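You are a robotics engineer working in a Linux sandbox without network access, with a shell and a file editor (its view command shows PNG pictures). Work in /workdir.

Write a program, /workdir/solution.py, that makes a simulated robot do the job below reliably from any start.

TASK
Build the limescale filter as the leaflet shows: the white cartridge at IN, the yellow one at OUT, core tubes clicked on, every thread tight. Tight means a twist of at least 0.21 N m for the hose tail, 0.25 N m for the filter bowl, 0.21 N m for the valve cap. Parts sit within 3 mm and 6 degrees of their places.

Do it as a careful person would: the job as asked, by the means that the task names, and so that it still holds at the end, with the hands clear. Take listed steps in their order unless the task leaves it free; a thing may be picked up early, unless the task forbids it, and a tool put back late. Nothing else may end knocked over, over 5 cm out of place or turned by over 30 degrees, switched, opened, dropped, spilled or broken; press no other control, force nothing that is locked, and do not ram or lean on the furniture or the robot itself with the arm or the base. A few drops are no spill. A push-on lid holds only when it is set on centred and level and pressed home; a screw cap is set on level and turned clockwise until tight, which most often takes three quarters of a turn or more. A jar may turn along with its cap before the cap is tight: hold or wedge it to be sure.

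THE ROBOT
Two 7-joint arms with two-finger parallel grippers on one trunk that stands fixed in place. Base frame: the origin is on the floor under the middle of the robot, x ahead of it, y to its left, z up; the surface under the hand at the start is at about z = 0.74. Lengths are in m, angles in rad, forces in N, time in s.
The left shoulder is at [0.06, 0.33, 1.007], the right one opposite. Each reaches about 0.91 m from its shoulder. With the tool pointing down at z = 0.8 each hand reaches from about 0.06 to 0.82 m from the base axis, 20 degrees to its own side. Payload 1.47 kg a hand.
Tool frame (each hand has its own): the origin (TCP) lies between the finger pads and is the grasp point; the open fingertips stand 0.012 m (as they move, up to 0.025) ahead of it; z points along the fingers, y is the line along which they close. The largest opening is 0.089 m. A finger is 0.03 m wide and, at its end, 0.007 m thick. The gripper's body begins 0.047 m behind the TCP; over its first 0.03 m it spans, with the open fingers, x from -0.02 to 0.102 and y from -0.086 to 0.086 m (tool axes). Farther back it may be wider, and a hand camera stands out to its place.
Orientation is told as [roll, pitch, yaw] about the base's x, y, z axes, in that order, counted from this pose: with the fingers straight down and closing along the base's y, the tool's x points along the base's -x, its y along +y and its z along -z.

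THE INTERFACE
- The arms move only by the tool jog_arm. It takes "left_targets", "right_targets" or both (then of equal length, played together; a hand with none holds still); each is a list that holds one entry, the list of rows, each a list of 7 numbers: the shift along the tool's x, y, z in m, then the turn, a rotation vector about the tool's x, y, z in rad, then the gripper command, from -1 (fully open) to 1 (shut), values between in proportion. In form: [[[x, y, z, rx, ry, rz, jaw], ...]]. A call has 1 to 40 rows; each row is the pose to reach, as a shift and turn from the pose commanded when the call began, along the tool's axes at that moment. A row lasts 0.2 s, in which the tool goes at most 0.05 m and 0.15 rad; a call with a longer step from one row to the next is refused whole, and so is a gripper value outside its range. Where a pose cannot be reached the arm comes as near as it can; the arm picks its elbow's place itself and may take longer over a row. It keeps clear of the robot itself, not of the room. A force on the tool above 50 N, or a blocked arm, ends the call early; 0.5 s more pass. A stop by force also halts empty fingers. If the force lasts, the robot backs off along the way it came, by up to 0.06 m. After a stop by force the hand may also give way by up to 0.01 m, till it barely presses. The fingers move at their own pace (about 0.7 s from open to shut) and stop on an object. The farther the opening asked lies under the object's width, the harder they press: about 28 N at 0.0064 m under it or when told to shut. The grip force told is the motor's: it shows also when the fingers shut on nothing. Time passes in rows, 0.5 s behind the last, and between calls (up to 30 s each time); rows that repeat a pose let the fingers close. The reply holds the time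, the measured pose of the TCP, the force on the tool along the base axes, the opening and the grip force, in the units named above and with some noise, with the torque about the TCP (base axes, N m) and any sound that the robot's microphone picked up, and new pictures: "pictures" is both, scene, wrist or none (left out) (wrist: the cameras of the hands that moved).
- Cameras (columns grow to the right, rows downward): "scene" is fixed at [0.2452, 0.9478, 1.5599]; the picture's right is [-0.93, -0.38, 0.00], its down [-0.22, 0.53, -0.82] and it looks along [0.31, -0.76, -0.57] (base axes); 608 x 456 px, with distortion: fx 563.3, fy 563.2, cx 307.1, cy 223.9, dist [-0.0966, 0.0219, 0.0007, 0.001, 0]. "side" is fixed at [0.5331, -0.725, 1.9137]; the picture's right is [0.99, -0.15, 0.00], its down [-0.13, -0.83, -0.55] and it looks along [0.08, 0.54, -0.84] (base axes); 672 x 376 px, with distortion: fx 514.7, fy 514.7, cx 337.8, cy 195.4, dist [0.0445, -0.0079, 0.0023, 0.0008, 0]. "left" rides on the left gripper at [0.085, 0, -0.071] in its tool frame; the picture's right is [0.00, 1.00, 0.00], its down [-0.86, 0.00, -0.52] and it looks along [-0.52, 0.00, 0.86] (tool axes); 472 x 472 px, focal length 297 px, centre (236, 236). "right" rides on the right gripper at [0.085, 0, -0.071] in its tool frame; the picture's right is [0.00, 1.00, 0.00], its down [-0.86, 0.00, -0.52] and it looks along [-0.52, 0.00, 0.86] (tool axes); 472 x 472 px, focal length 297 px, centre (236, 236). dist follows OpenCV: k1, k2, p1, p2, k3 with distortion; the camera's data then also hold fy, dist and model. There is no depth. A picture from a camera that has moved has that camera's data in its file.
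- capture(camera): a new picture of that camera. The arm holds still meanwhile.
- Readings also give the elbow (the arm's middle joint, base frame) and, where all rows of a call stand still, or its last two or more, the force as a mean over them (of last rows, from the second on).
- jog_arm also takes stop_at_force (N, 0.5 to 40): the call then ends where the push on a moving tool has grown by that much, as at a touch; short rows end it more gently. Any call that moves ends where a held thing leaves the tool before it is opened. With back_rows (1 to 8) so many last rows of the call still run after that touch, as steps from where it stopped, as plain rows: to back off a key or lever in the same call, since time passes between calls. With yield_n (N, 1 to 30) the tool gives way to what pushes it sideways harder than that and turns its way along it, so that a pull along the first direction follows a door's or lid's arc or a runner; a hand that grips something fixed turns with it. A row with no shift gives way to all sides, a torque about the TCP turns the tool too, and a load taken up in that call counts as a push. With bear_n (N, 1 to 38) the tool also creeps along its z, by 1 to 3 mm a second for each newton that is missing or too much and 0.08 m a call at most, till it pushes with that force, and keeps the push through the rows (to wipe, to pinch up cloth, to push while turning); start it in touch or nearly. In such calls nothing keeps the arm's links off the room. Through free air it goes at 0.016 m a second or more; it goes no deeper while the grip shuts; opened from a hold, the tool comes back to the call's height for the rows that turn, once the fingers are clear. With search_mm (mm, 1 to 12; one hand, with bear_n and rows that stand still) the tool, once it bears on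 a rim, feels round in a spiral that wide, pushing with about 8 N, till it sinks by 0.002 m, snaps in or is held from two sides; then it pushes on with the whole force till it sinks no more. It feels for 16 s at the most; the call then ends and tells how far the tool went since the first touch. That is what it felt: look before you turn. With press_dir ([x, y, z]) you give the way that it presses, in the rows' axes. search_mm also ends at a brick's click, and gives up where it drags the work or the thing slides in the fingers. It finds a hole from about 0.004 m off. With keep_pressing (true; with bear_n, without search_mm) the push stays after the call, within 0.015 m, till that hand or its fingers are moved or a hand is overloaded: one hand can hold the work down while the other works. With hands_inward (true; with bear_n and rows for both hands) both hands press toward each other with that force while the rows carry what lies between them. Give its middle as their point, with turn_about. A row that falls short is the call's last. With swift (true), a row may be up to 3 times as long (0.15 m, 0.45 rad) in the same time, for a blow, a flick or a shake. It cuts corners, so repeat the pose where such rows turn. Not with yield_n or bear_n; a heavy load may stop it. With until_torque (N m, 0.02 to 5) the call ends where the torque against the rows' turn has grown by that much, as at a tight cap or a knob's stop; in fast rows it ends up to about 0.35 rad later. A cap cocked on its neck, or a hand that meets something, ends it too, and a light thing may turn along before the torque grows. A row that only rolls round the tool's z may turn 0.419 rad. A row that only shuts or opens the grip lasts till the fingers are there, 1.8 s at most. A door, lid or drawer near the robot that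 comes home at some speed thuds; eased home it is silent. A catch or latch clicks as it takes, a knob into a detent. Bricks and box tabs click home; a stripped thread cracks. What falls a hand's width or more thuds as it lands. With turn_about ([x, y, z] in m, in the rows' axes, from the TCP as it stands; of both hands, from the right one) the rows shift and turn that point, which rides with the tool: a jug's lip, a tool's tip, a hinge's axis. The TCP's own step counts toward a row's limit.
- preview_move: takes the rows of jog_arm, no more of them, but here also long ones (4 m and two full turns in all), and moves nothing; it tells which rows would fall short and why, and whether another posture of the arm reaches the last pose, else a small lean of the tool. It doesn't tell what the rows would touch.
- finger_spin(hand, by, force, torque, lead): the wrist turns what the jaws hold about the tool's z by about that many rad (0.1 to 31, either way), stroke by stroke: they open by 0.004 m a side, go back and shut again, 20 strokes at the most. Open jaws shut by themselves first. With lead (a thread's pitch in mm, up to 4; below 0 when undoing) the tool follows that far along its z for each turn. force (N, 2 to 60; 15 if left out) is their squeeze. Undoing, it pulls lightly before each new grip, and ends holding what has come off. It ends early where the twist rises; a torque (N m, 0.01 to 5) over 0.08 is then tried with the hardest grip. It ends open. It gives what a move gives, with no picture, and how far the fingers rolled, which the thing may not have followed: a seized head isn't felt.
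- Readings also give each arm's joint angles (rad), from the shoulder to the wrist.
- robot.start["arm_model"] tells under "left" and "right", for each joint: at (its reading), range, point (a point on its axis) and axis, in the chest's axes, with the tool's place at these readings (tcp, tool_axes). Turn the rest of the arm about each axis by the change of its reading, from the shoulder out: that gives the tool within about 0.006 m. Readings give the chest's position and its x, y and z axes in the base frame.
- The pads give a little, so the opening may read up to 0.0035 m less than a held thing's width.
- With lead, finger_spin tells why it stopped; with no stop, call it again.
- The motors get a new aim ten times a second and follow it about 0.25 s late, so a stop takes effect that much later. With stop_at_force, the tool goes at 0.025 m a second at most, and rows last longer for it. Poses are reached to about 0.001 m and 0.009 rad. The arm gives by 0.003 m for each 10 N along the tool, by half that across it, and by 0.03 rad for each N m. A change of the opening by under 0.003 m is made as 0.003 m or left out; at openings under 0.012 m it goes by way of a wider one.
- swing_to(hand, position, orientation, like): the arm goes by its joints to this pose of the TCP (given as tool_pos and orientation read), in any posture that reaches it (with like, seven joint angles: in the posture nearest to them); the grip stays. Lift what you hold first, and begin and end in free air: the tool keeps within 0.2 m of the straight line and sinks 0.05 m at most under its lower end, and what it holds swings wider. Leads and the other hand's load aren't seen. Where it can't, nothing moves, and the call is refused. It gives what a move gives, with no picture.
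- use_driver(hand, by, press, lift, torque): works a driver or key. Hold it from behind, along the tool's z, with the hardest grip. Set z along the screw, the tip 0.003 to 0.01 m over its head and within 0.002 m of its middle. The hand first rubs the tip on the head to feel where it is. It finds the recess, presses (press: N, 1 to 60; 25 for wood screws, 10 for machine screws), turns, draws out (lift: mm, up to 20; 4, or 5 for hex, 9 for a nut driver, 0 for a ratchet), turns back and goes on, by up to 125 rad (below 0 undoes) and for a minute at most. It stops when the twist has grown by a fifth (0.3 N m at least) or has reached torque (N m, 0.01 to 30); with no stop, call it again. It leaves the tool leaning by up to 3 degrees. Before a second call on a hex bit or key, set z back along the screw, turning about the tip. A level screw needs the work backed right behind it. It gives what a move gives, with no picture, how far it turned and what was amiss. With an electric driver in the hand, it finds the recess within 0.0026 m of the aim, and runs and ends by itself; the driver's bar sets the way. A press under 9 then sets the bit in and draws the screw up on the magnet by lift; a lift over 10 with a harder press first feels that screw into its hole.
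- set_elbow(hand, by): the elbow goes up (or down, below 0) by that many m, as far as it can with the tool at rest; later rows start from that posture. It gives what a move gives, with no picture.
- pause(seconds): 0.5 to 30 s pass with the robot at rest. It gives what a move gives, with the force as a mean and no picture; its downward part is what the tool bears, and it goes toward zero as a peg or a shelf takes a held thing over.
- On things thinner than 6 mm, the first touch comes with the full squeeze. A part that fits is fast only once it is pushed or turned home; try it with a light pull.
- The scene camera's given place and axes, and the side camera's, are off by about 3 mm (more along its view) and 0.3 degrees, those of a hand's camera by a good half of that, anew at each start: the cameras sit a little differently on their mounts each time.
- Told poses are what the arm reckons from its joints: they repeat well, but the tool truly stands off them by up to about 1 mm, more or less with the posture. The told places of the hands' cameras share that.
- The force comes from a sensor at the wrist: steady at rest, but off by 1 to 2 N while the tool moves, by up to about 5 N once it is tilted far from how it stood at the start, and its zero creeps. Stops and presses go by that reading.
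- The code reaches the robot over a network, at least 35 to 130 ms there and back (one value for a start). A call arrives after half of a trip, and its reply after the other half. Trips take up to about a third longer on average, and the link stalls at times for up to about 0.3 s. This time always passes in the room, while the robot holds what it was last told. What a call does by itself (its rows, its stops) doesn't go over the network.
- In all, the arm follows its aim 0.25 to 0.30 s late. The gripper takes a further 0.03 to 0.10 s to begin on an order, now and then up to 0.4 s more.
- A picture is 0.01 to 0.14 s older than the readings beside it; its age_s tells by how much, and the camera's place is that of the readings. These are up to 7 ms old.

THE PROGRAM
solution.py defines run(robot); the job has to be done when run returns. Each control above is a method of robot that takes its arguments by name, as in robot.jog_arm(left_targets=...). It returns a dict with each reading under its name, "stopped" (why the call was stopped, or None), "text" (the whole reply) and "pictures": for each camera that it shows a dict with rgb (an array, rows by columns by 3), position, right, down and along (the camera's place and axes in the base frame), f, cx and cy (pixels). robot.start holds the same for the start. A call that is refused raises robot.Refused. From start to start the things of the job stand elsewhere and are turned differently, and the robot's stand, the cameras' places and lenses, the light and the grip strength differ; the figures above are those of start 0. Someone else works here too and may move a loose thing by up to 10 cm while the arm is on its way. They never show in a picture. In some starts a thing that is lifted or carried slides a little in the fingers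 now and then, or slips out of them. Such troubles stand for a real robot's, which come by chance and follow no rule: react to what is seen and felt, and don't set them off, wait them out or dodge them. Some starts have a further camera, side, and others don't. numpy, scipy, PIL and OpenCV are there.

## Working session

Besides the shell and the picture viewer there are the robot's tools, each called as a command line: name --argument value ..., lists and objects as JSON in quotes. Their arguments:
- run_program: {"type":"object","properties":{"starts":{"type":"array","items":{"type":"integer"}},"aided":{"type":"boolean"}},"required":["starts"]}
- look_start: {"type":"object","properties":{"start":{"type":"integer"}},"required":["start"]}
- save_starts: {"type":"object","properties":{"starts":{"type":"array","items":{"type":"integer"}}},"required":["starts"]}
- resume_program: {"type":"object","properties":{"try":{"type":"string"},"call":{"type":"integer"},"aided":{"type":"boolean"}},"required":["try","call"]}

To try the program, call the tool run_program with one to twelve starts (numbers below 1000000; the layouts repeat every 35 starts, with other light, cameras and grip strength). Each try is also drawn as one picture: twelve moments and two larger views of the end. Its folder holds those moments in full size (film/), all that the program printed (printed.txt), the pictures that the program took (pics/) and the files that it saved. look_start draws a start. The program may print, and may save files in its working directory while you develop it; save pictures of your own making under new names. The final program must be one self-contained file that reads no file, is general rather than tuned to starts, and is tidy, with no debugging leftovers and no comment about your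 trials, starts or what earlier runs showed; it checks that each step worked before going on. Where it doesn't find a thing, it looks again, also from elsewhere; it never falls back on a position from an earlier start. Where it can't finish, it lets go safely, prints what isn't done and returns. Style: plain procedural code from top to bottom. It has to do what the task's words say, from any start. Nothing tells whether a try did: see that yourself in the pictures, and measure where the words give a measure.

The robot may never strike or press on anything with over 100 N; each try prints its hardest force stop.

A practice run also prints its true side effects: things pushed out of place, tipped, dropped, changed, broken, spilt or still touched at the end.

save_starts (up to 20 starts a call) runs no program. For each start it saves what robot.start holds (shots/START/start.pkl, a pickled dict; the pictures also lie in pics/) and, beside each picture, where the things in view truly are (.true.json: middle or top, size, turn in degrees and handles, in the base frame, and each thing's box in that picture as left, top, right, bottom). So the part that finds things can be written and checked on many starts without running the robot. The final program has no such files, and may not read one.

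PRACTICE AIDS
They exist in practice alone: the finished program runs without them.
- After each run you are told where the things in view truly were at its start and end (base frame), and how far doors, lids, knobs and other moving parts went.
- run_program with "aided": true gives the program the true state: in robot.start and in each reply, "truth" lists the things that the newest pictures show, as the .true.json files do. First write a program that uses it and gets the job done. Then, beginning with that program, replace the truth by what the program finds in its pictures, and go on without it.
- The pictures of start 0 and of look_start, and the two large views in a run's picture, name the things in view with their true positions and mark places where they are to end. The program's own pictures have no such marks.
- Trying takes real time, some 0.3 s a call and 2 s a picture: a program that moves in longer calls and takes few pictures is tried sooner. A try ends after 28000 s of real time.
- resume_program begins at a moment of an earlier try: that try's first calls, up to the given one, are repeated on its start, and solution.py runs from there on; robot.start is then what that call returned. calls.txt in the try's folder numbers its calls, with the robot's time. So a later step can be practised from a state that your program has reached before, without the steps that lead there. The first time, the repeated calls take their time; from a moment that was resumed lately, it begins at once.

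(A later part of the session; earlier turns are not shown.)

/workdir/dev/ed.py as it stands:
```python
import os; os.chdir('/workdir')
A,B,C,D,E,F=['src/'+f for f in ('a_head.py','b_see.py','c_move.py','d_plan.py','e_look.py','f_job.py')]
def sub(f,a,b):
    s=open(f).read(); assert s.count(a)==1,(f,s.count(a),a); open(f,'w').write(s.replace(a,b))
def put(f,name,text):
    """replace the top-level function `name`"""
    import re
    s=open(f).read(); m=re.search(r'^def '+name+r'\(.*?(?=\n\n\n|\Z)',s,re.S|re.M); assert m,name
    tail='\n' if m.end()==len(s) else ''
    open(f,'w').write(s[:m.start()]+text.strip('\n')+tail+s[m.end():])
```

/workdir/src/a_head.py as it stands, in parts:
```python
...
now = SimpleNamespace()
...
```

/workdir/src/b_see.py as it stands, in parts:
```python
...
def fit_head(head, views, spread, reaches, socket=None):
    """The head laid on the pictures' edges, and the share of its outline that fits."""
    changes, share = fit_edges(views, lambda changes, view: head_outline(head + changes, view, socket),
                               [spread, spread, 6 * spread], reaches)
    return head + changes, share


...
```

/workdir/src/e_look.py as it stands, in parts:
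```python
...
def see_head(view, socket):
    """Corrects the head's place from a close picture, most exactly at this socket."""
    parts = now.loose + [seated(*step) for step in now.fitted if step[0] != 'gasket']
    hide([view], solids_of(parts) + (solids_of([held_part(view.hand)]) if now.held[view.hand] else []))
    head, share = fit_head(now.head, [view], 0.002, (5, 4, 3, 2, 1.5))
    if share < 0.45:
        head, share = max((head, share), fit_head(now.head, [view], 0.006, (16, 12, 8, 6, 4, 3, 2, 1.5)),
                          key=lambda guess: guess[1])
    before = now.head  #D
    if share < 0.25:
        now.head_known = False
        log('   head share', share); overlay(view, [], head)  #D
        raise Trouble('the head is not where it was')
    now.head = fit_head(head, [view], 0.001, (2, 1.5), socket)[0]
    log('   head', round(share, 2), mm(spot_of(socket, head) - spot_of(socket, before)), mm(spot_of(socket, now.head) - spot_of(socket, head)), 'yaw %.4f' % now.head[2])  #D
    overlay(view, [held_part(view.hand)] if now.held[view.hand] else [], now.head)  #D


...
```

```bash
cd /workdir; cat > dev/e53.py <<'EOF'
from ed import *
sub(E,'''    if share < 0.45:
        head, share = max((head, share), fit_head(now.head, [view], 0.006, (16, 12, 8, 6, 4, 3, 2, 1.5)),
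                          key=lambda guess: guess[1])
''','''    if share < 0.55:
        moved, moved_share = fit_head(now.head, [view], 0.006, (16, 12, 8, 6, 4, 3, 2, 1.5))
        if moved_share > share + 0.1:
            head, share = moved, moved_share
''')
EOF
cd dev && python3 e53.py; cd ..; cat src/f_job.py
```

```text
# ---------------------------------------------------------------- taking and putting down


def upright(part):
    return tilt_of(part.axis) < 0.06


def best_grip(part, hands, straight):
    """The best grip that the arm can reach, or None."""
    options = grips(part, hands, straight)
    if part.kind in EITHER_WAY_UP and tilt_of(part.axis) > 0.7:
        part.axis = -part.axis
        options = sorted(options + grips(part, hands, straight), key=lambda grip: -grip[0])
    for _, hand, (point, axes), held in options[:8]:
        if reachable(hand, [(point + approach(part, axes), axes), (point, axes)]):
            part.axis = axes @ held.axis
            log('grip', describe(part), hand, 'merit %.2f' % _, mm(point), np.round(np.hstack(yaw_and_lean(axes)), 2), mm(held.middle), held.axis.round(2))  #D
            return hand, (point, axes), held
    return None


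def feel_floor(hand, part):
    """Brings the fingertips down on what a flat part lies on, which also tells its exact height."""
    before = pose(hand)[0]  #D
    tips = tip_length(now.opening[hand])
    if feel(hand, (foot_of(part)[2] - 0.002 + tips - pose(hand)[0][2]) * UP, 4):
        log('   floor', mm(pose(hand)[0] - before), mm(pose(hand)[0][2] - tips - foot_of(part)[2]), reading(hand, 'contact_force'))  #D
        part.middle[2] = pose(hand)[0][2] - tips + LENGTH[part.kind] / 2
    else:
        log('   no floor', mm(pose(hand)[0][2] - tips - foot_of(part)[2]), reading(hand, 'contact_force'))  #D
        shift(hand, (foot_of(part)[2] + tips - pose(hand)[0][2]) * UP)


def take(part, hands, straight):
    """Takes the part with one of these hands; returns that hand, or None if none has a way."""
    for _ in range(3):
        grip = best_grip(part, hands, straight)
        if grip is None:
            return None
        hand, (point, axes), held = grip
        now.opening[hand] = open_width(part.kind)
        travel(hand, (point + approach(part, axes), axes))
        view = look(hand)
        check_neighbours(view, part.middle, part)
        if see_again(part, view):
            break
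    else:
        forget(part, 'does not keep its place')
    change = np.cross(axes @ held.axis, part.axis)
    axes = axes if straight else turn(change * (1 if abs(part.axis[2]) > 0.7 else UP)) @ axes
    point, back = part.middle - axes @ held.middle, approach(part, axes)
    follow({hand: between(pose(hand), (point + back, axes))})
    if feel(hand, point - pose(hand)[0], 5) and np.linalg.norm(point - pose(hand)[0]) > 0.002:
        shift(hand, back)
        forget(part, 'was met too early')
    nudge(hand, lambda: point - pose(hand)[0], 0.0007)
    if part.kind == 'gasket' and upright(part):
        feel_floor(hand, part)
    gap = set_opening(hand, 0)
    log('   closed', gap, mm((pose(hand)[0] - point) @ axes))  #D
    if abs(gap + 0.001 - grip_width(part.kind)) > 0.004:
        set_opening(hand, open_width(part.kind))
        shift(hand, back)
        now.phantoms += [part] * (gap < 0.003)
        forget(part, 'was not between the fingers')
    now.loose = [other for other in now.loose if other is not part]
    hold_as(hand, part)
    now.held[hand].middle[1] = held.middle[1]
    if part.kind == 'gasket':
        see_gasket(look(hand))
    shift(hand, back)
    return hand


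def ease_off(hand):
    """Takes the push off after pressing."""
    stay(hand, 7, bear_n=1)


def release(hand, opening):
    now.held[hand] = None
    set_opening(hand, opening)


def put_down(hand, users):
    """Sets the held part on the bare table, upright if it can, in reach of one of the users."""
    goal = next(((point, axes) for point, axes in places(hand, users)[:8]
                 if reachable(hand, [(point + 0.02 * UP, axes), (point, axes)])), None)
    if goal is None:
        raise Trouble(f'there is no room for the {now.held[hand].kind}')
    log('put', mm(goal[0]), np.round(np.hstack(yaw_and_lean(goal[1])), 2))  #D
    travel(hand, (goal[0] + 0.02 * UP, goal[1]))
    feel(hand, -0.035 * UP, 3)
    part, as_planned = held_part(hand), abs(pose(hand)[0][2] - goal[0][2]) < 0.007
    log('   touched', bool(now.reply['stopped']), mm(pose(hand)[0] - goal[0]))  #D
    release(hand, open_width(part.kind))
    part = resting(part.kind, foot_of(part), UP) if part.axis[2] > 0.7 else part
    now.loose.append(part)
    shift(hand, approach(part, goal[1]))
    if not as_planned:
        forget(part, 'was not held as it seemed')
    see_again(part, look(hand))


def move_to_table(part, users):
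    """Stands the part up on the bare table; a neighbour that is in the way goes there first."""
    neighbours = sorted(now.loose, key=lambda other: np.linalg.norm(other.middle - part.middle))
    for candidate in neighbours[:4]:
        hand = upright(candidate) and take(candidate, list(SIDE), True) or take(candidate, list(SIDE), False)
        if hand:
            return put_down(hand, users if candidate is part else list(SIDE))
    forget(part, 'cannot be reached')


def fetch(kind, socket):
    """Gets a part of this kind straight into a hand that reaches the socket; returns that hand."""
    users = hands_for(kind, socket, now.head)
    if not users:
        raise Trouble(f'the {socket} is out of reach')
    side = np.sign(spot_of(socket, now.head)[1] - now.head[1])
    for _ in range(6):
        parts = [part for part in now.loose if part.kind == kind]
        if not parts:
            raise Trouble(f'no {kind} was found')
        part = max(parts, key=lambda part: side * part.middle[1])
        hand = upright(part) and take(part, users, True)
        if hand:
            return hand
        move_to_table(part, users)
    raise Trouble(f'the {kind} could not be stood up')


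# ---------------------------------------------------------------- getting ready


def stand_bowls_up():
    """A lying bowl rolls at the least touch of the mat; the one nearest to the table's edge comes first."""
    for _ in range(6):
        lying = [part for part in now.loose if part.kind == 'bowl' and not upright(part)]
        if not lying:
            return
        move_to_table(min(lying, key=lambda part: now.inland[cells_of(part.middle)]), list(SIDE))


def least_reach(head):
    return min(max(reach_to(hand, kind, socket, head) for hand in SIDE)
               for kind, socket in STEPS if (kind, socket) not in now.done)


def in_the_way(offset):
    """The parts that the head would meet if it were shifted by this offset."""
    swept = np.zeros(GRID, np.uint8)
    fill_grid(swept, np.vstack([head_solids(now.head)[0], head_solids(now.head + offset)[0]]), 1)
    swept = cv2.dilate(swept, disc(0.006))
    return [part for part in now.loose if swept[cells_of(rims(part))].any()]


def head_grips():
    """Ways to take the head by a socket, the best first; the one in the middle pulls it straightest."""
    maps, found = clearance_maps(), []
    taken = [socket for kind, socket in now.fitted if kind not in ('valve', 'strainer')]
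    bare = [socket for socket in SOCKET if socket not in taken]
    for hand, socket, amount, lean in product(SIDE, bare, np.arange(1, 12) * np.pi / 6, (0, 0.08, 0.16, 0.24)):
        spot = spot_of(socket, now.head) + (BLOCK + 0.003 + 0.0145 * lean) * UP
        axes = wound(hand, spot, amount)[1]
        axes = axes @ turn([0, lean * np.sign(axes[:, 0] @ (spot - shoulder(hand))), 0])
        point = spot - axes[:, 2] * tip_length(2 * SOCKET[socket][2])
        merit = ease_of(hand, point, axes, 2 * SOCKET[socket][2] + 0.014, maps, 0.05)
        if np.isfinite(merit):
            found.append((merit - 3 * lean - 50 * abs(SOCKET[socket][0]), hand, socket, (point, axes)))
    return [grip[1:] for grip in sorted(found, key=lambda grip: -grip[0])]


def pull_head(offset):
    """Slides the head over the mat by one of its sockets."""
    grip = next(((hand, socket, (point, axes)) for hand, socket, (point, axes) in head_grips()[:12]
                 if reachable(hand, [(point + 0.04 * UP, axes), (point, axes)])), None)
    if grip is None:
        raise Trouble('the head is out of reach')
    hand, socket, (point, axes) = grip
    width, point = 2 * SOCKET[socket][2], point - spot_of(socket, now.head)
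    now.opening[hand] = width + 0.014
    travel(hand, (spot_of(socket, now.head) + point + 0.04 * UP, axes))
    view = look(hand)
    check_neighbours(view, now.head)
    see_head(view, socket)
    shift(hand, spot_of(socket, now.head) + point + 0.025 * UP - pose(hand)[0])
    if not feel(hand, -0.025 * UP, 5) and abs(set_opening(hand, 0) + 0.001 - width) < 0.004:
        start = pose(hand)[0]
        feel(hand, offset, 12)
        log('pulled', hand, socket, np.round(np.hstack(yaw_and_lean(axes)), 2), mm(offset), mm(pose(hand)[0] - start), now.reply['stopped'], reading(hand, 'contact_force'))  #D
        now.head = now.head + (pose(hand)[0] - start) * [1, 1, 0]
    set_opening(hand, width + 0.014)
    shift(hand, 0.05 * UP)
    see_head(look(hand), socket)


def bring_head_near():
    """Pulls the head a few centimetres nearer if a socket is beyond the straight reach of both hands."""
    origin = now.head * [1, 1, 0] - now.pulled
    for _ in range(5):
        log('   reach', mm(least_reach(now.head)), mm(now.pulled)) if least_reach(now.head) < 0.01 else None  #D
        if least_reach(now.head) > (0.001 if now.pulled.any() or now.fitted else 0.007):
            return
        goals = [origin + offset for offset in box(np.arange(-0.045, 0, 0.003), np.arange(-0.03, 0.031, 0.003), [0])
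                 if np.linalg.norm(offset) < 0.046]
        offsets = sorted((goal - now.head * [1, 1, 0] for goal in goals),
                         key=lambda offset: 0.05 * np.linalg.norm(offset) - min(least_reach(now.head + offset), 0.011))
        offset = min(offsets[:12], key=lambda offset: len(in_the_way(offset)))
        if in_the_way(offset):
            move_to_table(in_the_way(offset)[0], list(SIDE))
        else:
            pull_head(offset)
            now.pulled = now.head * [1, 1, 0] - origin


# ---------------------------------------------------------------- fitting a part


def foot_height(hand):
    return foot_of(held_part(hand))[2]


def off_by(hand, socket, height):
    """From the held part's foot to this height over the socket."""
    return spot_of(socket, now.head) + height * UP - foot_of(held_part(hand))


def is_in(hand, gate, stop):
    """Whether the held part is nearer to its stop than to the rim before it."""
    return foot_height(hand) < stop + min(0.55 * (gate - stop), 0.003)


def enter(hand, socket, gate, stop):
    """Gets the held part past a rim: by sight, then by a steady push, then by feeling round."""
    for attempt in range(3):
        if attempt:
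            shift(hand, (gate + 0.006 - foot_height(hand)) * UP)
            see_head(look(hand), socket)
        nudge(hand, lambda: off_by(hand, socket, gate + 0.0035), 0.0003)
        before = off_by(hand, socket, gate)  #D
        feel(hand, off_by(hand, socket, stop - 0.003), 4)
        log('   lower', 'gate', gate, mm(before), mm(off_by(hand, socket, stop)), bool(now.reply['stopped']), reading(hand, 'contact_force'), reading(hand, 'torque'))  #D
        if is_in(hand, gate, stop):
            return
        stay(hand, 6, bear_n=8)
        log('   pushed', extra(now.reply)[:70], mm(off_by(hand, socket, stop)), reading(hand, 'contact_force'))  #D
        if not is_in(hand, gate, stop):
            stay(hand, 2, bear_n=8, search_mm=3)
            log('   search', extra(now.reply)[:70], mm(off_by(hand, socket, stop)), reading(hand, 'contact_force'))  #D
        ease_off(hand)
        feel(hand, min(stop - 0.003 - foot_height(hand), -0.001) * UP, 4)
        if is_in(hand, gate, stop):
            now.head = now.head - off_by(hand, socket, stop) * [0.7, 0.7, 0]  # the search drags the head along
            return
    raise Trouble(f'the {now.held[hand].kind} does not go on at the {socket}')


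def hook_on(hand, poses):
    """Hangs the held gasket round its neck."""
    follow({hand: between(pose(hand), poses[0])})
    nudge(hand, lambda: poses[0][0] - pose(hand)[0], 0.001)
    follow({hand: [step for start, goal in zip(poses, poses[1:]) for step in between(start, goal, 0.003, 0.04)]})
    log('   hooked', mm((poses[-1][0] - pose(hand)[0]) @ pose(hand)[1]), (reading(hand, 'contact_force') @ pose(hand)[1]).round(1))  #D


def set_on(hand, kind, socket):
    """Carries the held part over the socket, lowers it until it rests there and lets go."""
    fitting, axes = FITTING[kind], hover(hand, now.held[hand], socket)
    view, now.clicked = look(hand), False
    if kind == 'gasket':
        see_gasket(view)
    else:
        see_slide(view)
    if tilt_of(-now.held[hand].axis) > (0.06 if kind != 'gasket' else 0.3):
        raise Trouble(f'the {kind} has turned in the fingers')
    see_head(view, socket)
    if kind == 'gasket':
        hook_on(hand, descent(now.held[hand], socket, axes))
    else:
        for gate, stop in zip(fitting.gates, [gate + 0.0065 for gate in fitting.gates[1:]] + [fitting.stop]):
            if gate != fitting.gates[0]:
                see_head(look(hand), socket)
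            enter(hand, socket, gate, stop)
        if kind == 'tube':
            click_on(hand, socket)
    release(hand, grip_width(kind) + 0.01)
    now.fitted.append((kind, socket))


def click_on(hand, socket):
    """Presses the tube onto its pin until it clicks; between tries the fingers let it right itself."""
    for force in 20, 26, 30:
        stay(hand, 8, bear_n=force)
        log('   press', force, extra(now.reply), mm(foot_height(hand) - BLOCK))  #D
        ease_off(hand)
        log('   eased', reading(hand, 'contact_force'))  #D
        if now.clicked:
            return
        release(hand, open_width('tube'))
        see_head(look(hand), socket)
        centre_on(hand, 'tube', socket, FITTING['tube'].stop)
        set_opening(hand, 0)
        now.held[hand] = straight_hold('tube')
    if not feel(hand, 0.008 * UP, 4):
        raise Trouble('the tube does not click on')


def settle_gasket(hand, socket):
    """Makes sure that the gasket lies flat round its neck.

    If it does not, it is pressed with a finger on either side, and rubbed about if it lies on the rim.
    """
    opening = 2 * SOCKET[socket][2] + 0.0034
    tips, low = tip_length(opening), 0
    yaw, _ = yaw_and_lean(pose(hand)[1])
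    for roll in np.array([0, 0, 1.4, 0.7]) * -SIDE[hand] * np.sign(reading(hand, 'joint angles')[6]):
        shift(hand, (0.822 + tips - pose(hand)[0][2]) * UP)
        now.opening[hand] = opening
        follow({hand: between(pose(hand), (spot_of(socket, now.head) + (0.818 + tips) * UP, tool_axes(yaw + roll)))})
        view = look(hand)
        see_head(view, socket)
        if low == 3 or shows_seated(view, 'gasket', socket):
            return
        nudge(hand, lambda: spot_of(socket, now.head) + (0.818 + tips) * UP - pose(hand)[0], 0.0006)
        feel(hand, -0.037 * UP, 4)
        log('   gasket tips', mm(pose(hand)[0][2] - tips), reading(hand, 'finger_gap'), now.reply['stopped'] is not None)  #D
        low += pose(hand)[0][2] - tips < BLOCK + LENGTH['gasket'] + 0.0012
        if pose(hand)[0][2] - tips > BLOCK + 0.012:
            stay(hand, 2, bear_n=4, search_mm=3)
            log('   rubbed', mm(pose(hand)[0] - tips * UP - spot_of(socket, now.head)), reading(hand, 'contact_force'), extra(now.reply))  #D
    raise Trouble(f'the gasket does not go down the {socket}')


def idle_twist(hand):
    """What the torque about the upright reads with nothing to turn."""
    command('pause', seconds=1)
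    return reading(hand, 'torque')[2]


def centre_on(hand, kind, socket, foot, roll=0):
    """Puts the open hand, rolled by that much, upright around a screwed part whose foot is at this height."""
    point = spot_of(socket, now.head) + (foot + FITTING[kind].tips + tip_length(grip_width(kind))) * UP
    yaw = yaw_and_lean(pose(hand)[1])[0]
    follow({hand: between(pose(hand), (point, tool_axes(yaw + roll)), 0.01)})
    nudge(hand, lambda: point - pose(hand)[0], 0.0005)


def tighten(hand, kind):
    """Turns on in small steps, pressing so that the head stays put; tells whether the thread is tight.

    The fingers may slip round the corners of a nut, so that the twist comes and goes.
    """
    zero, felt, most = idle_twist(hand), 0.0, 0.0
    set_opening(hand, 0)
    stay(hand, 4, bear_n=10)
    trace = []  #D
    for _ in range(30):
        jog({hand: [[0, 0, 0, 0, 0, 0.04, 1]]})
        before, felt = felt, reading(hand, 'torque')[2] - zero
        most = max(most, (before + felt) / 2)
        trace.append('%.2f' % felt)  #D
        if most > 1.4 * THREAD[kind][1]:
            break
    log('   tighten', 'zero %.3f' % zero, *trace, reading(hand, 'contact_force'), 'z', mm(pose(hand)[0][2]))  #D
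    ease_off(hand)
    log('   eased', reading(hand, 'contact_force'))  #D
    set_opening(hand, grip_width(kind) + 0.01)
    return most > 1.2 * THREAD[kind][1]


def spin(hand, kind, way):
    """Spins the part down its thread (way 1) or up it (-1) until that ends; returns how far the fingers rolled."""
    rolled = 0.0
    while rolled < 28:
        answer = command('finger_spin', hand=hand, by=way * (30 - rolled), force=15 if way > 0 else 30,
                         torque=0.12 if way > 0 else 0.6, lead=way * THREAD[kind][0])
        log('   spin', extra(answer), 'z', mm(pose(hand)[0][2]), reading(hand, 'finger_gap'), reading(hand, 'joint angles')[6])  #D
        rolled += max(abs(answer['fingers rolled']), 0 if answer['stopped'] else 2)
        if answer['stopped']:
            break
    now.opening[hand] = grip_width(kind) + 0.01
    return rolled


def screw_on(hand, kind, socket):
    """Runs the thread down and tightens it; a part that jams early or never grips is taken off again."""
    fitting, rolled = FITTING[kind], 0.0
    centre_on(hand, kind, socket, fitting.stop)
    for _ in range(2):
        rolled += spin(hand, kind, 1)
        if not 12 < rolled < 28:
            break
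        room = np.pi + SIDE[hand] * reading(hand, 'joint angles')[6]
        centre_on(hand, kind, socket, fitting.seat, max(1.8 - room, 0))
        if tighten(hand, kind):
            return
    centre_on(hand, kind, socket, fitting.stop)
    spin(hand, kind, -1)
    set_opening(hand, 0)
    if feel(hand, 0.012 * UP, 5):
        release(hand, grip_width(kind) + 0.01)
    else:
        now.held[hand] = straight_hold(kind)
        now.fitted.remove((kind, socket))
    raise Trouble(f'the {kind} at the {socket} does not come tight')


def fit(kind, socket):
    """One step of the leaflet, or what is left of it."""
    bring_head_near()
    if (kind, socket) in now.fitted:
        hand = max(SIDE, key=lambda hand: reach_to(hand, kind, socket, now.head))
        now.opening[hand] = open_width(kind)
        hover(hand, straight_hold(kind), socket)
        see_head(look(hand), socket)
    else:
        hand = fetch(kind, socket)
        set_on(hand, kind, socket)
    if kind == 'gasket':
        return settle_gasket(hand, socket)
    if kind in THREAD:
        screw_on(hand, kind, socket)
    top = max(FITTING[kind].seat + LENGTH[kind], SOCKET[socket][4])
    shift(hand, (top + 0.04 - pose(hand)[0][2]) * UP)
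    view = look(hand)
    see_head(view, socket)
    if kind in THREAD or shows_seated(view, kind, socket):
        return
    if not any(shows_seated(view, kind, socket) for view in views_around(hand, spot_of(socket, now.head), 0.97)):
        now.fitted.remove((kind, socket))
        forget(seated(kind, socket), f'is not to be seen at the {socket}')


# ---------------------------------------------------------------- the job


def clear_hands(thorough):
    """Lifts both hands clear, and sets down what one of them still holds."""
    for hand in SIDE:
        if now.held[hand] and abs(reading(hand, 'finger_gap') - grip_width(now.held[hand].kind)) > 0.005:
            now.lost_at, now.held[hand] = pose(hand)[0], None
        lift(hand, min(0.9, pose(hand)[0][2] + 0.08))
    for hand in SIDE:
        if thorough:
            straighten(hand)
    for hand in SIDE:
        if now.held[hand]:
            put_down(hand, list(SIDE))
            lose(now.loose[-1])


def persist(action, *arguments):
    """Does the action; after a trouble it clears up, looks again and starts the action anew."""
    for attempt in range(8):
        try:
            if attempt:
                clear_hands(thorough=attempt > 1)
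            if attempt and action is not survey:
                if not now.head_known:
                    survey()
                find_missing()
            log('=====', action.__name__, *arguments); dump()  #D
            return action(*arguments)
        except Trouble as trouble:
            print(f'Trouble: {trouble}.')
            log('TROUBLE', trouble); count_trouble()  #D
    raise Trouble('the same step went wrong again and again')


def set_down_anywhere(hand):
    """Lowers the held part just as it is held, in the middle of the widest bare stretch of the table."""
    room = ndimage.distance_transform_edt((now.bare > 0) & (height_map() < TABLE + 0.001))
    spot = CORNER + CELL * np.array(np.unravel_index(room.argmax(), GRID))
    lift(hand, 0.97)
    shift(hand, np.append(spot - pose(hand)[0][:2], 0))
    if feel(hand, (TABLE - pose(hand)[0][2]) * UP, 3):
        release(hand, open_width(now.held[hand].kind))


def let_go():
    """Leaves both hands empty and at their sides."""
    for attempt in range(4):
        try:
            for hand in SIDE:
                if attempt > 1 and now.held[hand]:
                    set_down_anywhere(hand)
            clear_hands(thorough=attempt > 0)
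            for hand in SIDE:
                park(hand)
            return
        except Trouble as trouble:
            print(f'Trouble: {trouble}.')


def run(robot):
    vars(now).update(
        robot=robot, reply=robot.start, opening=dict.fromkeys(SIDE, WIDEST), held=dict.fromkeys(SIDE),
        mount_error={hand: np.zeros(6) for hand in SIDE}, balance={hand: np.ones(3, np.float32) for hand in SIDE},
        floor=np.full(GRID, TABLE), clutter=np.full(GRID, 0.14), head=np.zeros(3), head_known=False,
        pulled=np.zeros(3), loose=[], fitted=[], done=[], phantoms=[], first_views=[], lost_at=None, sweeps=0,
        clicked=False)
    begin_dev()  #D
    try:
        persist(survey)
        if missing_kinds():
            persist(find_missing)
        persist(stand_bowls_up)
        for step in STEPS:
            if step in now.done: continue  #D
            persist(fit, *step)
            now.done.append(step)
    except Trouble as trouble:
        print(f'Stopped: {trouble}.')
    let_go()
    undone = [f'{kind} at the {socket}' for kind, socket in STEPS if (kind, socket) not in now.done]
    print(f'Not done: {", ".join(undone)}.' if undone else 'The filter is built.')
```

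```bash
cd /workdir; cat src/a_head.py src/c_move.py
```

```text
"""Builds the limescale filter as its leaflet shows.

The hand cameras find the head and the parts by colour and outline. Parts that lie, lean or are out of
reach are first stood up on the bare table. Then each is set on the head in the leaflet's order, and
each step is checked by sight and by feel. Units are m, rad, N and N m, in the robot's base frame.
"""
from collections import namedtuple
from contextlib import suppress
from functools import cache
from itertools import product
from types import SimpleNamespace

import cv2
import numpy as np
from scipy import ndimage
from scipy.spatial.transform import Rotation

# ---------------------------------------------------------------- the work

TABLE, MAT, BLOCK = 0.740, 0.747, 0.781  # heights of the table, the mat and the head's top
STICKS = 0.008  # the gaskets lie ready on sticks of this height

# Each part as stacked cylinders: radius, bottom, top, colour. The first one is the easiest to see.
SHAPE = {
    'valve': [(0.0059, 0, 0.024, 'red')],
    'strainer': [(0.008, 0.018, 0.023, 'warm'), (0.0077, 0, 0.018, 'grey')],
    'cap': [(0.014, 0, 0.025, 'white')],
    'tail': [(0.0156, 0, 0.0244, 'warm'), (0.0059, 0.0244, 0.049, 'warm')],
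    'gasket': [(0.028, 0, 0.004, 'red')],
    'tube': [(0.007, 0, 0.075, 'white')],
    'white cartridge': [(0.0173, 0, 0.064, 'white')],
    'yellow cartridge': [(0.0173, 0, 0.064, 'warm')],
    'ring': [(0.020, 0, 0.012, 'green')],
    'bowl': [(0.026, 0.014, 0.079, 'glass'), (0.0275, 0, 0.014, 'blue')],
}
# The radius of the opening at the foot and at the top.
BORES = {'cap': (0.0105, 0), 'tail': (0.0128, 0.004), 'gasket': (0.02245, 0.02245), 'tube': (0.0035, 0),
         'white cartridge': (0.0073, 0.0073), 'yellow cartridge': (0.0073, 0.0073), 'ring': (0.00745, 0.00745)}
EITHER_WAY_UP = ('valve', 'gasket', 'white cartridge', 'yellow cartridge', 'ring')
LENGTH = {kind: max(solid[2] for solid in shape) for kind, shape in SHAPE.items()}
RADIUS = {kind: max(solid[0] for solid in shape) for kind, shape in SHAPE.items()}

# The head's sockets, with x from IN to OUT: x, y, outer radius, inner radius, height of the rim.
SOCKET = {
    'IN port': (-0.1176, 0, 0.0124, 0.00824, 0.792),
    'OUT port': (0.1176, 0, 0.0124, 0.00824, 0.792),
    'valve port': (0, -0.0298, 0.01025, 0.00635, 0.792),
    'IN neck': (-0.0519, 0, 0.0218, 0.018, 0.7965),
    'OUT neck': (0.0519, 0, 0.0218, 0.018, 0.7965),
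}
BLOCK_SIDES = (-0.137, 0.137, -0.0455, 0.0375)
PLATE_SIDES = (-0.145, 0.145, -0.058, 0.050)

# How each part is fitted.
#   grip: the radius at which the pads hold it, and from where to where along it
#   tips: how high the fingertips are above its foot in the straight grip
#   gates: the heights at which its foot has to be lined up on the way down
#   stop, seat: the height of its foot where it first comes to rest, and in the end
#   rights_itself: the lean from which it safely drops onto its foot
Fitting = namedtuple('Fitting', 'grip tips gates stop seat rights_itself')
FITTING = {
    'valve': Fitting((0.0059, 0.001, 0.023), 0.014, [0.792], BLOCK, BLOCK, 0.21),
    'strainer': Fitting((0.008, 0.001, 0.023), 0.014, [0.792], BLOCK, BLOCK, 0.28),
    'cap': Fitting((0.014, 0.001, 0.024), 0.007, [0.805], 0.7875, 0.782, 0.35),
    'tail': Fitting((0.0156, 0.001, 0.024), 0.007, [0.804], 0.7875, 0.782, 0.42),
    'gasket': Fitting(None, 0.0012, [0.800], 0.7965, BLOCK, 0),
    'tube': Fitting((0.007, 0.002, 0.073), 0.045, [0.7935], 0.7825, BLOCK, 0),
    'white cartridge': Fitting((0.0173, 0.002, 0.062), 0.036, [0.856], BLOCK, BLOCK, 0.07),
    'yellow cartridge': Fitting((0.0173, 0.002, 0.062), 0.036, [0.856], BLOCK, BLOCK, 0.07),
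    'ring': Fitting((0.020, 0.001, 0.011), 0.002, [0.856], 0.845, 0.845, 0.35),
    'bowl': Fitting((0.026, 0.018, 0.076), 0.045, [0.857, 0.7965], 0.794, 0.785, 0.14),
}

# Threads: the pitch in mm, and the twist that the task calls tight.
THREAD = {'cap': (1.8, 0.21), 'tail': (1.8, 0.21), 'bowl': (3.0, 0.25)}

# The leaflet's steps.
STEPS = [
    ('valve', 'valve port'), ('strainer', 'IN port'), ('strainer', 'OUT port'),
    ('cap', 'valve port'), ('tail', 'IN port'), ('tail', 'OUT port'),
    ('gasket', 'IN neck'), ('gasket', 'OUT neck'), ('tube', 'IN neck'), ('tube', 'OUT neck'),
    ('white cartridge', 'IN neck'), ('yellow cartridge', 'OUT neck'),
    ('ring', 'IN neck'), ('ring', 'OUT neck'), ('bowl', 'IN neck'), ('bowl', 'OUT neck'),
]

# ---------------------------------------------------------------- the robot

SIDE = {'left': 1, 'right': -1}
WIDEST = 0.089
CAMERA = np.array([0.085, 0, -0.071])  # in the tool frame
LOOKING_OUT, LOOKING_BACK = 0.3, 2.6  # how far the last joint is wound when the camera looks that way
UP = np.array([0.0, 0.0, 1.0])
FINGERS_DOWN = np.diag([-1.0, 1.0, -1.0])

# The top view in which things are searched for and the way is planned: corner, cell size, cells.
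CORNER, CELL, GRID = np.array([0.2, -0.62]), 0.002, (380, 680)

# What the program knows: the robot's last reply, its cameras, and where things are.
now = SimpleNamespace()


class Trouble(Exception):
    """A step did not go as it should."""


# ---------------------------------------------------------------- geometry


def unit(vector):
    return vector / (np.linalg.norm(vector, axis=-1, keepdims=True) + 1e-12)


def turn(rotation_vector):
    return cv2.Rodrigues(np.asarray(rotation_vector, float))[0]


def ramp(value, low, high):
    return np.clip((value - low) / (high - low), 0, 1)


def direction(yaw, tilt):
    return np.array([np.cos(yaw) * np.sin(tilt), np.sin(yaw) * np.sin(tilt), np.cos(tilt)])


def tilt_of(axis):
    return float(np.arccos(np.clip(axis[2], -1, 1)))


def across(axis):
    """Two unit vectors square to the axis and to each other; the first is level."""
    x, y, z = axis
    level = np.hypot(x, y)
    c, s = (x / level, y / level) if level > 1e-6 else (1.0, 0.0)
    return np.array([[-s, c, 0.0], [-z * c, -z * s, level]])


def spokes(count):
    angles = np.arange(count) * 2 * np.pi / count
    return np.column_stack([np.cos(angles), np.sin(angles)])


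SPOKES = spokes(16)


def new_part(kind, middle, axis=UP):
    """A part by its middle and the direction from its foot to its top."""
    return SimpleNamespace(kind=kind, middle=np.array(middle, float), axis=unit(np.array(axis, float)))


def foot_of(part):
    return part.middle - part.axis * LENGTH[part.kind] / 2


def rims(part):
    """The points of both rims of each of the part's cylinders."""
    around, foot = SPOKES @ across(part.axis), foot_of(part)
    return np.array([np.vstack([foot + low * part.axis + radius * around, foot + high * part.axis + radius * around])
                     for radius, low, high, _ in SHAPE[part.kind]])


def on_head(points, head):
    """Takes points from the head's own frame to the base frame. A head is x, y and yaw."""
    return np.asarray(points, float) @ turn(head[2] * UP).T + [head[0], head[1], 0]


def spot_of(socket, head):
    """The point on the floor under a socket."""
    return on_head([*SOCKET[socket][:2], 0], head)


def box(xs, ys, zs):
    return np.array(list(product(xs, ys, zs)), float)


def head_solids(head):
    """The head as convex solids, each a set of points."""
    solids = [box(PLATE_SIDES[:2], PLATE_SIDES[2:], [MAT, MAT + 0.002]),
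              box(BLOCK_SIDES[:2], BLOCK_SIDES[2:], [MAT, BLOCK])]
    for x, y, radius, _, top in SOCKET.values():
        solids.append(np.array([[x + radius * c, y + radius * s, z] for c, s in SPOKES for z in (BLOCK, top)]))
    return [on_head(solid, head) for solid in solids]


def tip_length(gap):
    """How far the fingertips stand ahead of the TCP: they swing forward as they close."""
    return np.sqrt(0.055 ** 2 - (gap / 2 - 0.009) ** 2) - 0.030


def finger_solids(gap):
    """Both fingers and their links in the tool frame, as convex solids."""
    tip, pad = tip_length(gap), gap / 2
    finger = np.vstack([box([-0.0145, 0.0145], [pad, pad + 0.007], [tip, tip - 0.040]),
                        box([-0.009, 0.009], [pad + 0.014], [tip - 0.010, tip - 0.040])])
    link = np.vstack([box([-0.014, 0.014], [pad, pad + 0.021], [tip - 0.038]),
                      box([-0.014, 0.014], [0.012, max(pad + 0.042, 0.062)], [-0.060])])
    return [solid * [1, side, 1] for solid in (finger, link) for side in (1, -1)]


# ---------------------------------------------------------------- moving the arms


def command(name, **arguments):
    try:
        now.reply = getattr(now.robot, name)(**arguments)
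    except now.robot.Refused as refusal:
        raise Trouble(f'{name} was refused: {refusal}') from refusal
    now.clicked |= 'snap' in now.reply['text']
    return now.reply


def reading(hand, name):
    return np.array(now.reply[f'{hand}_{name}'], float)


def pose(hand):
    """The TCP's place and the tool's axes."""
    orientation = Rotation.from_euler('xyz', reading(hand, 'orientation'))
    return reading(hand, 'tool_pos'), orientation.as_matrix() @ FINGERS_DOWN


def shoulder(hand):
    return np.array([0.06, 0.33 * SIDE[hand], 1.007])


def bearing(hand, point):
    """The direction from the shoulder to the point, seen from above."""
    offset = point - shoulder(hand)
    return np.arctan2(offset[..., 1], offset[..., 0])


def tool_axes(yaw, lean=(0, 0)):
    """The tool with its fingers down, turned by yaw and then leant about a level axis."""
    return turn([*lean, 0]) @ turn(yaw * UP) @ FINGERS_DOWN


def yaw_and_lean(axes):
    lean = unit(np.cross(axes[:, 2], UP)) * tilt_of(-axes[:, 2])
    level = turn(-lean) @ axes @ FINGERS_DOWN
    return np.arctan2(level[1, 0], level[0, 0]), lean[:2]


def winding(hand, point, yaw):
    """How far the last joint is wound from its stop, where the camera faces the shoulder."""
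    return (SIDE[hand] * (yaw - bearing(hand, point))) % (2 * np.pi)


def wound(hand, point, amount):
    """The upright tool at this point with its last joint wound by that much."""
    return np.array(point, float), tool_axes(bearing(hand, np.array(point)) + SIDE[hand] * amount)


def wrist(hand, points, axes):
    """Where the forearm ends when the TCP is at these points."""
    flange = points - 0.247 * axes[:, 2]
    back = (shoulder(hand) - flange) * [1, 1, 0]
    return flange + 0.076 * unit(back - (back @ axes[:, 2])[..., None] * axes[:, 2])


def spare_reach(hand, points, axes=FINGERS_DOWN):
    return 0.649 - np.linalg.norm(wrist(hand, points, axes) - shoulder(hand), axis=-1)


def wrist_bend(hand, points, axes):
    """How far the fingers point inward of the forearm's line, from 1 down to 0, where the wrist may flip over."""
    arm = wrist(hand, points, axes) - shoulder(hand)
    span, upper, lower = np.linalg.norm(arm, axis=-1), 0.298, 0.351
    slope = np.arcsin(-arm[..., 2] / span) - 0.22
    slope += np.arccos(np.clip((lower ** 2 + span ** 2 - upper ** 2) / (2 * lower * span), -1, 1))
    return -np.sin(slope) * (unit(arm * [1, 1, 0]) @ axes[:, 2]) - np.cos(slope) * axes[2, 2]


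def rows_for(hand, poses):
    """The poses as shifts and turns from the tool's present pose, with the gripper's command."""
    (point, axes), rows, last = pose(hand), [], np.zeros(3)
    jaw = np.clip(1 - 2 * now.opening[hand] / WIDEST, -1, 1)
    for to_point, to_axes in poses:
        rotation = Rotation.from_matrix(axes.T @ to_axes).as_rotvec()
        last = min(rotation, rotation - 2 * np.pi * unit(rotation), key=lambda option: np.linalg.norm(option - last))
        rows.append(np.hstack([axes.T @ (to_point - point), last, jaw]).tolist())
    return rows


def jog(rows, **options):
    """Plays each hand's rows; tells whether the call was stopped early."""
    stopped = command('jog_arm', **{f'{hand}_targets': [rows[hand]] for hand in rows}, **options)['stopped']
    if stopped and 'left the tool' in stopped:
        raise Trouble('the part slipped out of the fingers')
    return bool(stopped)


def between(start, goal, step=0.04, angle=0.125):
    """Poses on the straight line to the goal, a row apart."""
    rotation = Rotation.from_matrix(goal[1] @ start[1].T).as_rotvec()
    count = int(max(np.linalg.norm(goal[0] - start[0]) / step, np.linalg.norm(rotation) / angle)) + 1
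    return [(start[0] + share * (goal[0] - start[0]), turn(share * rotation) @ start[1])
            for share in np.arange(1, count + 1) / count]


def follow(paths):
    """Takes each hand along its poses through free air."""
    for first in range(0, max(map(len, paths.values())), 22):
        last = min(first + 22, max(map(len, paths.values())))
        pieces = {hand: [path[min(row, len(path) - 1)] for row in range(first, last)] for hand, path in paths.items()}
        if jog({hand: rows_for(hand, piece) for hand, piece in pieces.items()}):
            raise Trouble(f'the arm was stopped: {now.reply["stopped"]}')
        for hand, piece in pieces.items():
            if np.abs(rows_for(hand, piece[-1:])[0][:6] / np.repeat([0.006, 0.04], 3)).max() > 1:
                raise Trouble(f'the {hand} hand did not get where it was sent')


def shift(hand, offset, step=0.04):
    point, axes = pose(hand)
    follow({hand: between((point, axes), (point + offset, axes), step)})


def nudge(hand, error, tolerance):
    """Shifts the hand until the offset that error() gives is small on the level."""
    trace = [mm(error())]  #D
    for gain in 1, 0.7, 0.6, 0.5:
        if np.linalg.norm(error() * [1, 1, 0.3]) > tolerance:
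            shift(hand, gain * error())
            trace.append(mm(error()))  #D
    log('   nudge', *trace) if len(trace) > 3 else None  #D


def feel(hand, offset, force):
    """Moves slowly by the offset; tells whether something stopped the hand."""
    point, axes = pose(hand)
    step = max(0.003, np.linalg.norm(offset) / 20)
    return jog({hand: rows_for(hand, between((point, axes), (point + offset, axes), step))}, stop_at_force=force)


def stay(hand, rows, **options):
    return jog({hand: rows_for(hand, [pose(hand)] * rows)}, **options)


def set_opening(hand, opening):
    """Moves the fingers; returns the gap that they come to."""
    now.opening[hand] = min(opening, WIDEST)
    stay(hand, 2)
    return float(reading(hand, 'finger_gap'))


def look(hand):
    picture = now.robot.capture(camera=hand)['pictures'][hand]
    return make_view(hand, picture, *pose(hand), float(reading(hand, 'finger_gap')))


# ---------------------------------------------------------------- keeping clear


@cache
def hand_points(gap):
    """Points of the hand in the tool frame and the room that each needs under it; the fingertips come first."""
    tip, pad, wide = tip_length(max(gap - 0.016, 0.018)), gap / 2, [-0.0145, 0, 0.0145]
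    finger = np.vstack([box(wide, [pad, pad + 0.007], [tip]), box([-0.009, 0.009], [pad + 0.014], [tip - 0.010])])
    link = np.vstack([box(wide[::2], [pad, pad + 0.014], [tip - 0.022]), box(wide, [pad, pad + 0.021], [tip - 0.038]),
                      box(wide[::2], [pad + 0.031], [-0.040]), box(wide, [max(pad + 0.042, 0.062)], [-0.060])])
    sides = np.linspace(-0.053, 0.053, 6)
    body = [box([-0.022, 0, 0.022], sides, [-0.047]), box([-0.031, 0.031], sides, [-0.1]),
            box([-0.0375, 0.0375], sides, [-0.125, -0.15]), box([-0.058, -0.04], [-0.025, 0, 0.025], [-0.075, -0.115]),
            box([0.072, 0.088, 0.104], [-0.016, 0, 0.016], [-0.06]), box([0.106], [-0.016, 0.016], [-0.078, -0.095])]
    body += [np.column_stack([0.042 * spokes(10), np.full(10, -back)]) for back in (0.18, 0.21, 0.24, 0.27, 0.3)]
    points = np.vstack([finger, finger * [1, -1, 1], link, link * [1, -1, 1], *body])
    return points, np.where(np.arange(len(points)) < 2 * len(finger), 0.0012, 0.005)


def seated(kind, socket, head=None):
    """The part as it sits when it is fitted."""
    spot = spot_of(socket, now.head if head is None else head)
    return new_part(kind, spot + (FITTING[kind].seat + LENGTH[kind] / 2) * UP)


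def surroundings(but=None):
    """The solids of the head and of all parts except one."""
    parts = [part for part in now.loose if part is not but] + [seated(*step) for step in now.fitted]
    return head_solids(now.head) + solids_of(parts)


def height_map(but=None):
    """How high things rise over each cell of the grid."""
    heights = (now.floor + now.clutter).astype(np.float32)
    for solid in surroundings(but):
        top = np.zeros(GRID, np.float32)
        fill_grid(top, solid, float(solid[:, 2].max()))
        heights = np.maximum(heights, top)
    return heights


def clearance(heights, hand, points, axes, gap, load=None):
    """For the tool at each of these points: the least height of hand, wrist and load over what is below."""
    local, room = hand_points(round(gap, 3))
    if load is not None:
        local, room = np.vstack([local, load]), np.append(room, np.zeros(len(load)))
    body = points[..., None, :] + local @ axes.T
    joint = wrist(hand, points, axes)[..., None, :]
    forearm = joint + unit(shoulder(hand) - joint) * np.linspace(-0.03, 0.12, 6)[:, None]
    forearm = np.concatenate([forearm + offset for offset in box([-0.025, 0.025], [-0.025, 0.025], [-0.045])], axis=-2)
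    return np.minimum((body[..., 2] - room - heights[cells_of(body)]).min(axis=-1),
                      (forearm[..., 2] - heights[cells_of(forearm)]).min(axis=-1))


def way(hand, start, goal):
    """Poses up, across and down to the goal, no higher than needed, without winding the wrist past its stop."""
    (yaw, lean), (goal_yaw, goal_lean) = yaw_and_lean(start[1]), yaw_and_lean(goal[1])
    amount = winding(hand, start[0], yaw)
    amount += 2 * np.pi * np.round((reading(hand, 'joint angles')[6] + np.pi - amount) / (2 * np.pi))
    yaw, goal_yaw = (bearing(hand, point) + SIDE[hand] * value
                     for point, value in ((start[0], amount), (goal[0], winding(hand, goal[0], goal_yaw))))
    count = int(max(np.linalg.norm(goal[0] - start[0]) / 0.038,
                    np.hypot(goal_yaw - yaw, np.linalg.norm(goal_lean - lean)) / 0.115)) + 1
    poses = [(start[0] + share * (goal[0] - start[0]),
              tool_axes(yaw + share * (goal_yaw - yaw), lean + share * (goal_lean - lean)))
             for share in np.linspace(0, 1, 4 * count + 1)]
    heights = cv2.dilate(height_map(), disc(0.012))
    load = None if now.held[hand] is None else rims(now.held[hand]).reshape(-1, 3)
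    gaps = float(reading(hand, 'finger_gap')), now.opening[hand] if load is None else 0.02
    needed = np.array([point[2] + max(0, 0.012 - min(clearance(heights, hand, point, axes, gap, load) for gap in gaps))
                       for point, axes in poses])
    if load is None and np.linalg.norm((goal[0] - start[0])[:2]) > 0.04:  # above any part, wherever it may stand by now
        highest = [point[2] + 3 * spare_reach(hand, point, axes) for point, axes in poses]
        needed = np.maximum(needed, np.minimum(highest, 0.865))
    needed = ndimage.maximum_filter1d(needed, 9, mode='nearest')[::4]
    needed = np.minimum(np.maximum.accumulate(needed), np.maximum.accumulate(needed[::-1])[::-1])
    corners = [start] + [(np.append(point[:2], z), axes) for (point, axes), z in zip(poses[::4], needed)] + [goal]
    return [step for before, after in zip(corners, corners[1:]) for step in between(before, after, 0.045, 0.14)
            if np.abs(after[0] - before[0]).max() + np.abs(after[1] - before[1]).max() > 1e-4] or [goal]


def aloft(hand, heading):
    """A high pose in this direction from the shoulder, at which the upper arm leans a little forward."""
    return wound(hand, shoulder(hand) + 0.55 * direction(heading, np.pi / 2), 1.0)


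def swing(hand, heading):
    """Swings the arm by its joints to its natural posture, high up in this direction; with a load it may refuse."""
    point, axes = aloft(hand, heading)
    before = reading(hand, 'joint angles')  #D
    with suppress(Trouble):
        command('swing_to', hand=hand, position=point.tolist(), orientation=[0.0, 0.0, float(yaw_and_lean(axes)[0])],
                like=[-SIDE[hand] * float(heading), 0.3, 0, 1.6, 0, 1.25, 1.0 - np.pi])
    log('   swing', hand, before.round(2), reading(hand, 'joint angles').round(2), extra(now.reply))  #D


def lift(hand, height):
    """Raises the hand to this height, as far as the arm will go."""
    point, axes = pose(hand)
    if point[2] < height - 0.01:
        jog({hand: rows_for(hand, between((point, axes), (np.append(point[:2], height), axes), 0.025))})


def straighten(hand):
    """Frees the arm from any posture."""
    for _ in range(3):
        lift(hand, 0.97)
    swing(hand, bearing(hand, pose(hand)[0]))


def mend_posture(hand):
    """Undoes a flipped wrist, and raises an elbow that is askew before it winds the shoulder up by half a turn."""
    _, lean, twist, _, roll, bend, _ = reading(hand, 'joint angles')
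    if bend < 0 and abs(roll) > np.pi / 2:
        straighten(hand)
    elif lean < 0.2 and 0.65 < abs(twist) < 1.7:
        before = reading(hand, 'joint angles')  #D
        command('set_elbow', hand=hand, by=0.1)
        log('   elbow', hand, before.round(2), reading(hand, 'joint angles').round(2))  #D


def park(hand, unwind=False):
    """Takes the hand to its side, where its arm can swing back to a natural posture."""
    heading = 0.35 * SIDE[hand]
    if np.linalg.norm(pose(hand)[0] - aloft(hand, heading)[0]) > 0.02:
        mend_posture(hand)
        follow({hand: way(hand, pose(hand), aloft(hand, heading))})
    if unwind or abs(reading(hand, 'joint angles')[2]) > 1.5:
        swing(hand, heading)


def limber_up(hand):
    """Gives the arm a posture from which it can go anywhere."""
    if abs(reading(hand, 'joint angles')[2]) >= 1.7 and not now.held[hand]:
        park(hand)
    mend_posture(hand)


def make_way_for(hand):
    park('left' if hand == 'right' else 'right')
    limber_up(hand)


def travel(hand, goal):
    make_way_for(hand)
    follow({hand: way(hand, pose(hand), goal)})


def preview(hand, goals):
    """What the arm says to the usual way to the first pose, and from there to the others."""
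    path = way(hand, pose(hand), goals[0])
    poses = path[::-(len(path) // 14 + 1)][::-1] + goals[1:]
    try:
        return now.robot.preview_move(**{f'{hand}_targets': [rows_for(hand, poses)]})['text']
    except now.robot.Refused:
        return 'it would fall short'


def reachable(hand, goals):
    """Whether the arm gets to these poses, if need be after unwinding its shoulder."""
    make_way_for(hand)
    answer = preview(hand, goals)
    if 'joint 1' in answer and abs(reading(hand, 'joint angles')[2]) > 0.4 and not now.held[hand]:
        park(hand, unwind=True)
        answer = preview(hand, goals)
    return 'fall short' not in answer
```

```bash
cd /workdir; ls -d runs/031_*; d=$(ls -d runs/031_*250*); grep -n "too early" -B14 -A14 $d/log.txt | cut -c1-220
```

```text
runs/031_start246
runs/031_start250
runs/031_start253
runs/031_start258
runs/031_start267
runs/031_start272
runs/031_start276
runs/031_start279
81-[192 397s r967]    nudge [0.2 0.6 0.1] [ 0.5 -0.3 -0. ] [-1.   0.3  0.1] [ 0.3 -0.5  0.4] [ 0.2 -0.4  0.2]
82-[201 407s r1005]    tighten zero 0.000 0.11 0.17 0.25 0.25 0.29 0.34 [-6.1 -2.9 10.1] z 813.4
83-[202 409s r1014]    eased [-1.2  3.1  1.8]
84-[205 412s r1021]    head 0.64 [-0.9  0.2  0. ] [-0.   0.1  0. ] yaw 4.6089
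85-[205 412s r1021] ===== fit tail IN port
86-[207 418s r1030] grip tai(437.0,215.8,755.4 t89 y39 m0.99) left merit 3.89 [437.4 216.  770.2] [ 0.68 -0.4   0.5 ] [-8.5  0.  12.1] [-0.79  0.   -0.61]
87-[209 421s r1035]    again tai(437.0,215.8,755.4 t89 y39 m0.99) -> tai(435.7,216.9,755.5 t89 y37) 1.16
88-[212 427s r1044]    closed 0.032 [ 0.5 -0.2 -0.4]
89-[214 428s r1048] put [ 394.2 -257.7  770.9] [ 0.39  0.27 -0.65]
90-[216 435s r1061]    touched True [-2.  -0.4  0.5]
91-[219 438s r1067]    again tai(401.2,-254.3,764.5) -> tai(400.7,-253.1,764.5) 1.17
92-[222 451s r1085]    swing left [ 2.3  -0.3  -2.56  1.6  -0.18  1.3  -2.02] [-0.35  0.25  0.    1.61 -0.    1.28 -2.14] 
93-[223 451s r1086] grip tai(425.4,-72.1,754.3 t109 y-19 m1.06) right merit 2.47 [430.6 -73.8 768. ] [-0.32  0.32  0.94] [-8.5  0.  12.1] [-0.79  0.   -0.61]
94-[225 456s r1093]    again tai(425.4,-72.1,754.3 t109 y-19 m1.06) -> tai(422.4,-70.9,754.4 t110 y-17) 1.23
95:[228 462s r1103] TROUBLE the tail was met too early
96-[233 468s r1112]    elbow right [-0.13 -0.1   0.72  2.12  0.08  1.1  -2.81] [-0.13 -0.1   0.72  2.12  0.08  1.1  -2.81]
97-[235 469s r1115]    elbow right [-0.13 -0.1   0.72  2.12  0.08  1.1  -2.81] [-0.13 -0.1   0.72  2.12  0.08  1.1  -2.81]
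98-[238 474s r1122]    elbow right [-0.18 -0.11  0.78  2.12  0.09  1.1  -1.31] [-0.18 -0.11  0.78  2.12  0.09  1.1  -1.31]
99-[240 475s r1124]    elbow right [-0.18 -0.11  0.78  2.12  0.09  1.1  -1.31] [-0.18 -0.11  0.78  2.12  0.09  1.1  -1.31]
100-[242 478s r1130] found tai(425.1,-72.0,754.3 t110 y-17 m1.20) missing []
101-[242 478s r1130] ===== fit tail IN port
102-[243 482s r1134]    elbow right [-0.33 -0.13  0.91  2.12  0.12  1.11  0.17] [-0.32 -0.13  0.91  2.12  0.12  1.11  0.16]
103-[245 485s r1140] grip tai(425.1,-72.0,754.3 t110 y-17 m1.20) left merit 2.71 [427.5 -68.6 775.1] [ 2.85 -0.01  0.65] [11.   0.  18.1] [ 0.97  0.   -0.26]
104-[247 490s r1148]    again tai(425.1,-72.0,754.3 t110 y-17 m1.20) -> tai(426.9,-70.3,754.4 t111 y-18) 1.08
105-[250 498s r1160]    closed 0.032 [ 0.2  0.3 -0.1]
106-[252 499s r1165] put [ 423.  -141.   767.6] [ 0.79 -0.74  0.74]
107-[254 507s r1181]    touched True [0.9 0.7 1.2]
108-[257 510s r1187]    again tai(413.9,-150.7,764.5) -> tai(417.4,-146.8,764.5) 0.74
109-[258 510s r1187] grip tai(417.4,-146.8,764.5) left merit 3.00 [ 417.4 -146.8  771.6] [2.14 0.   0.  ] [0.  0.  7.1] [-0. -0. -1.]
```

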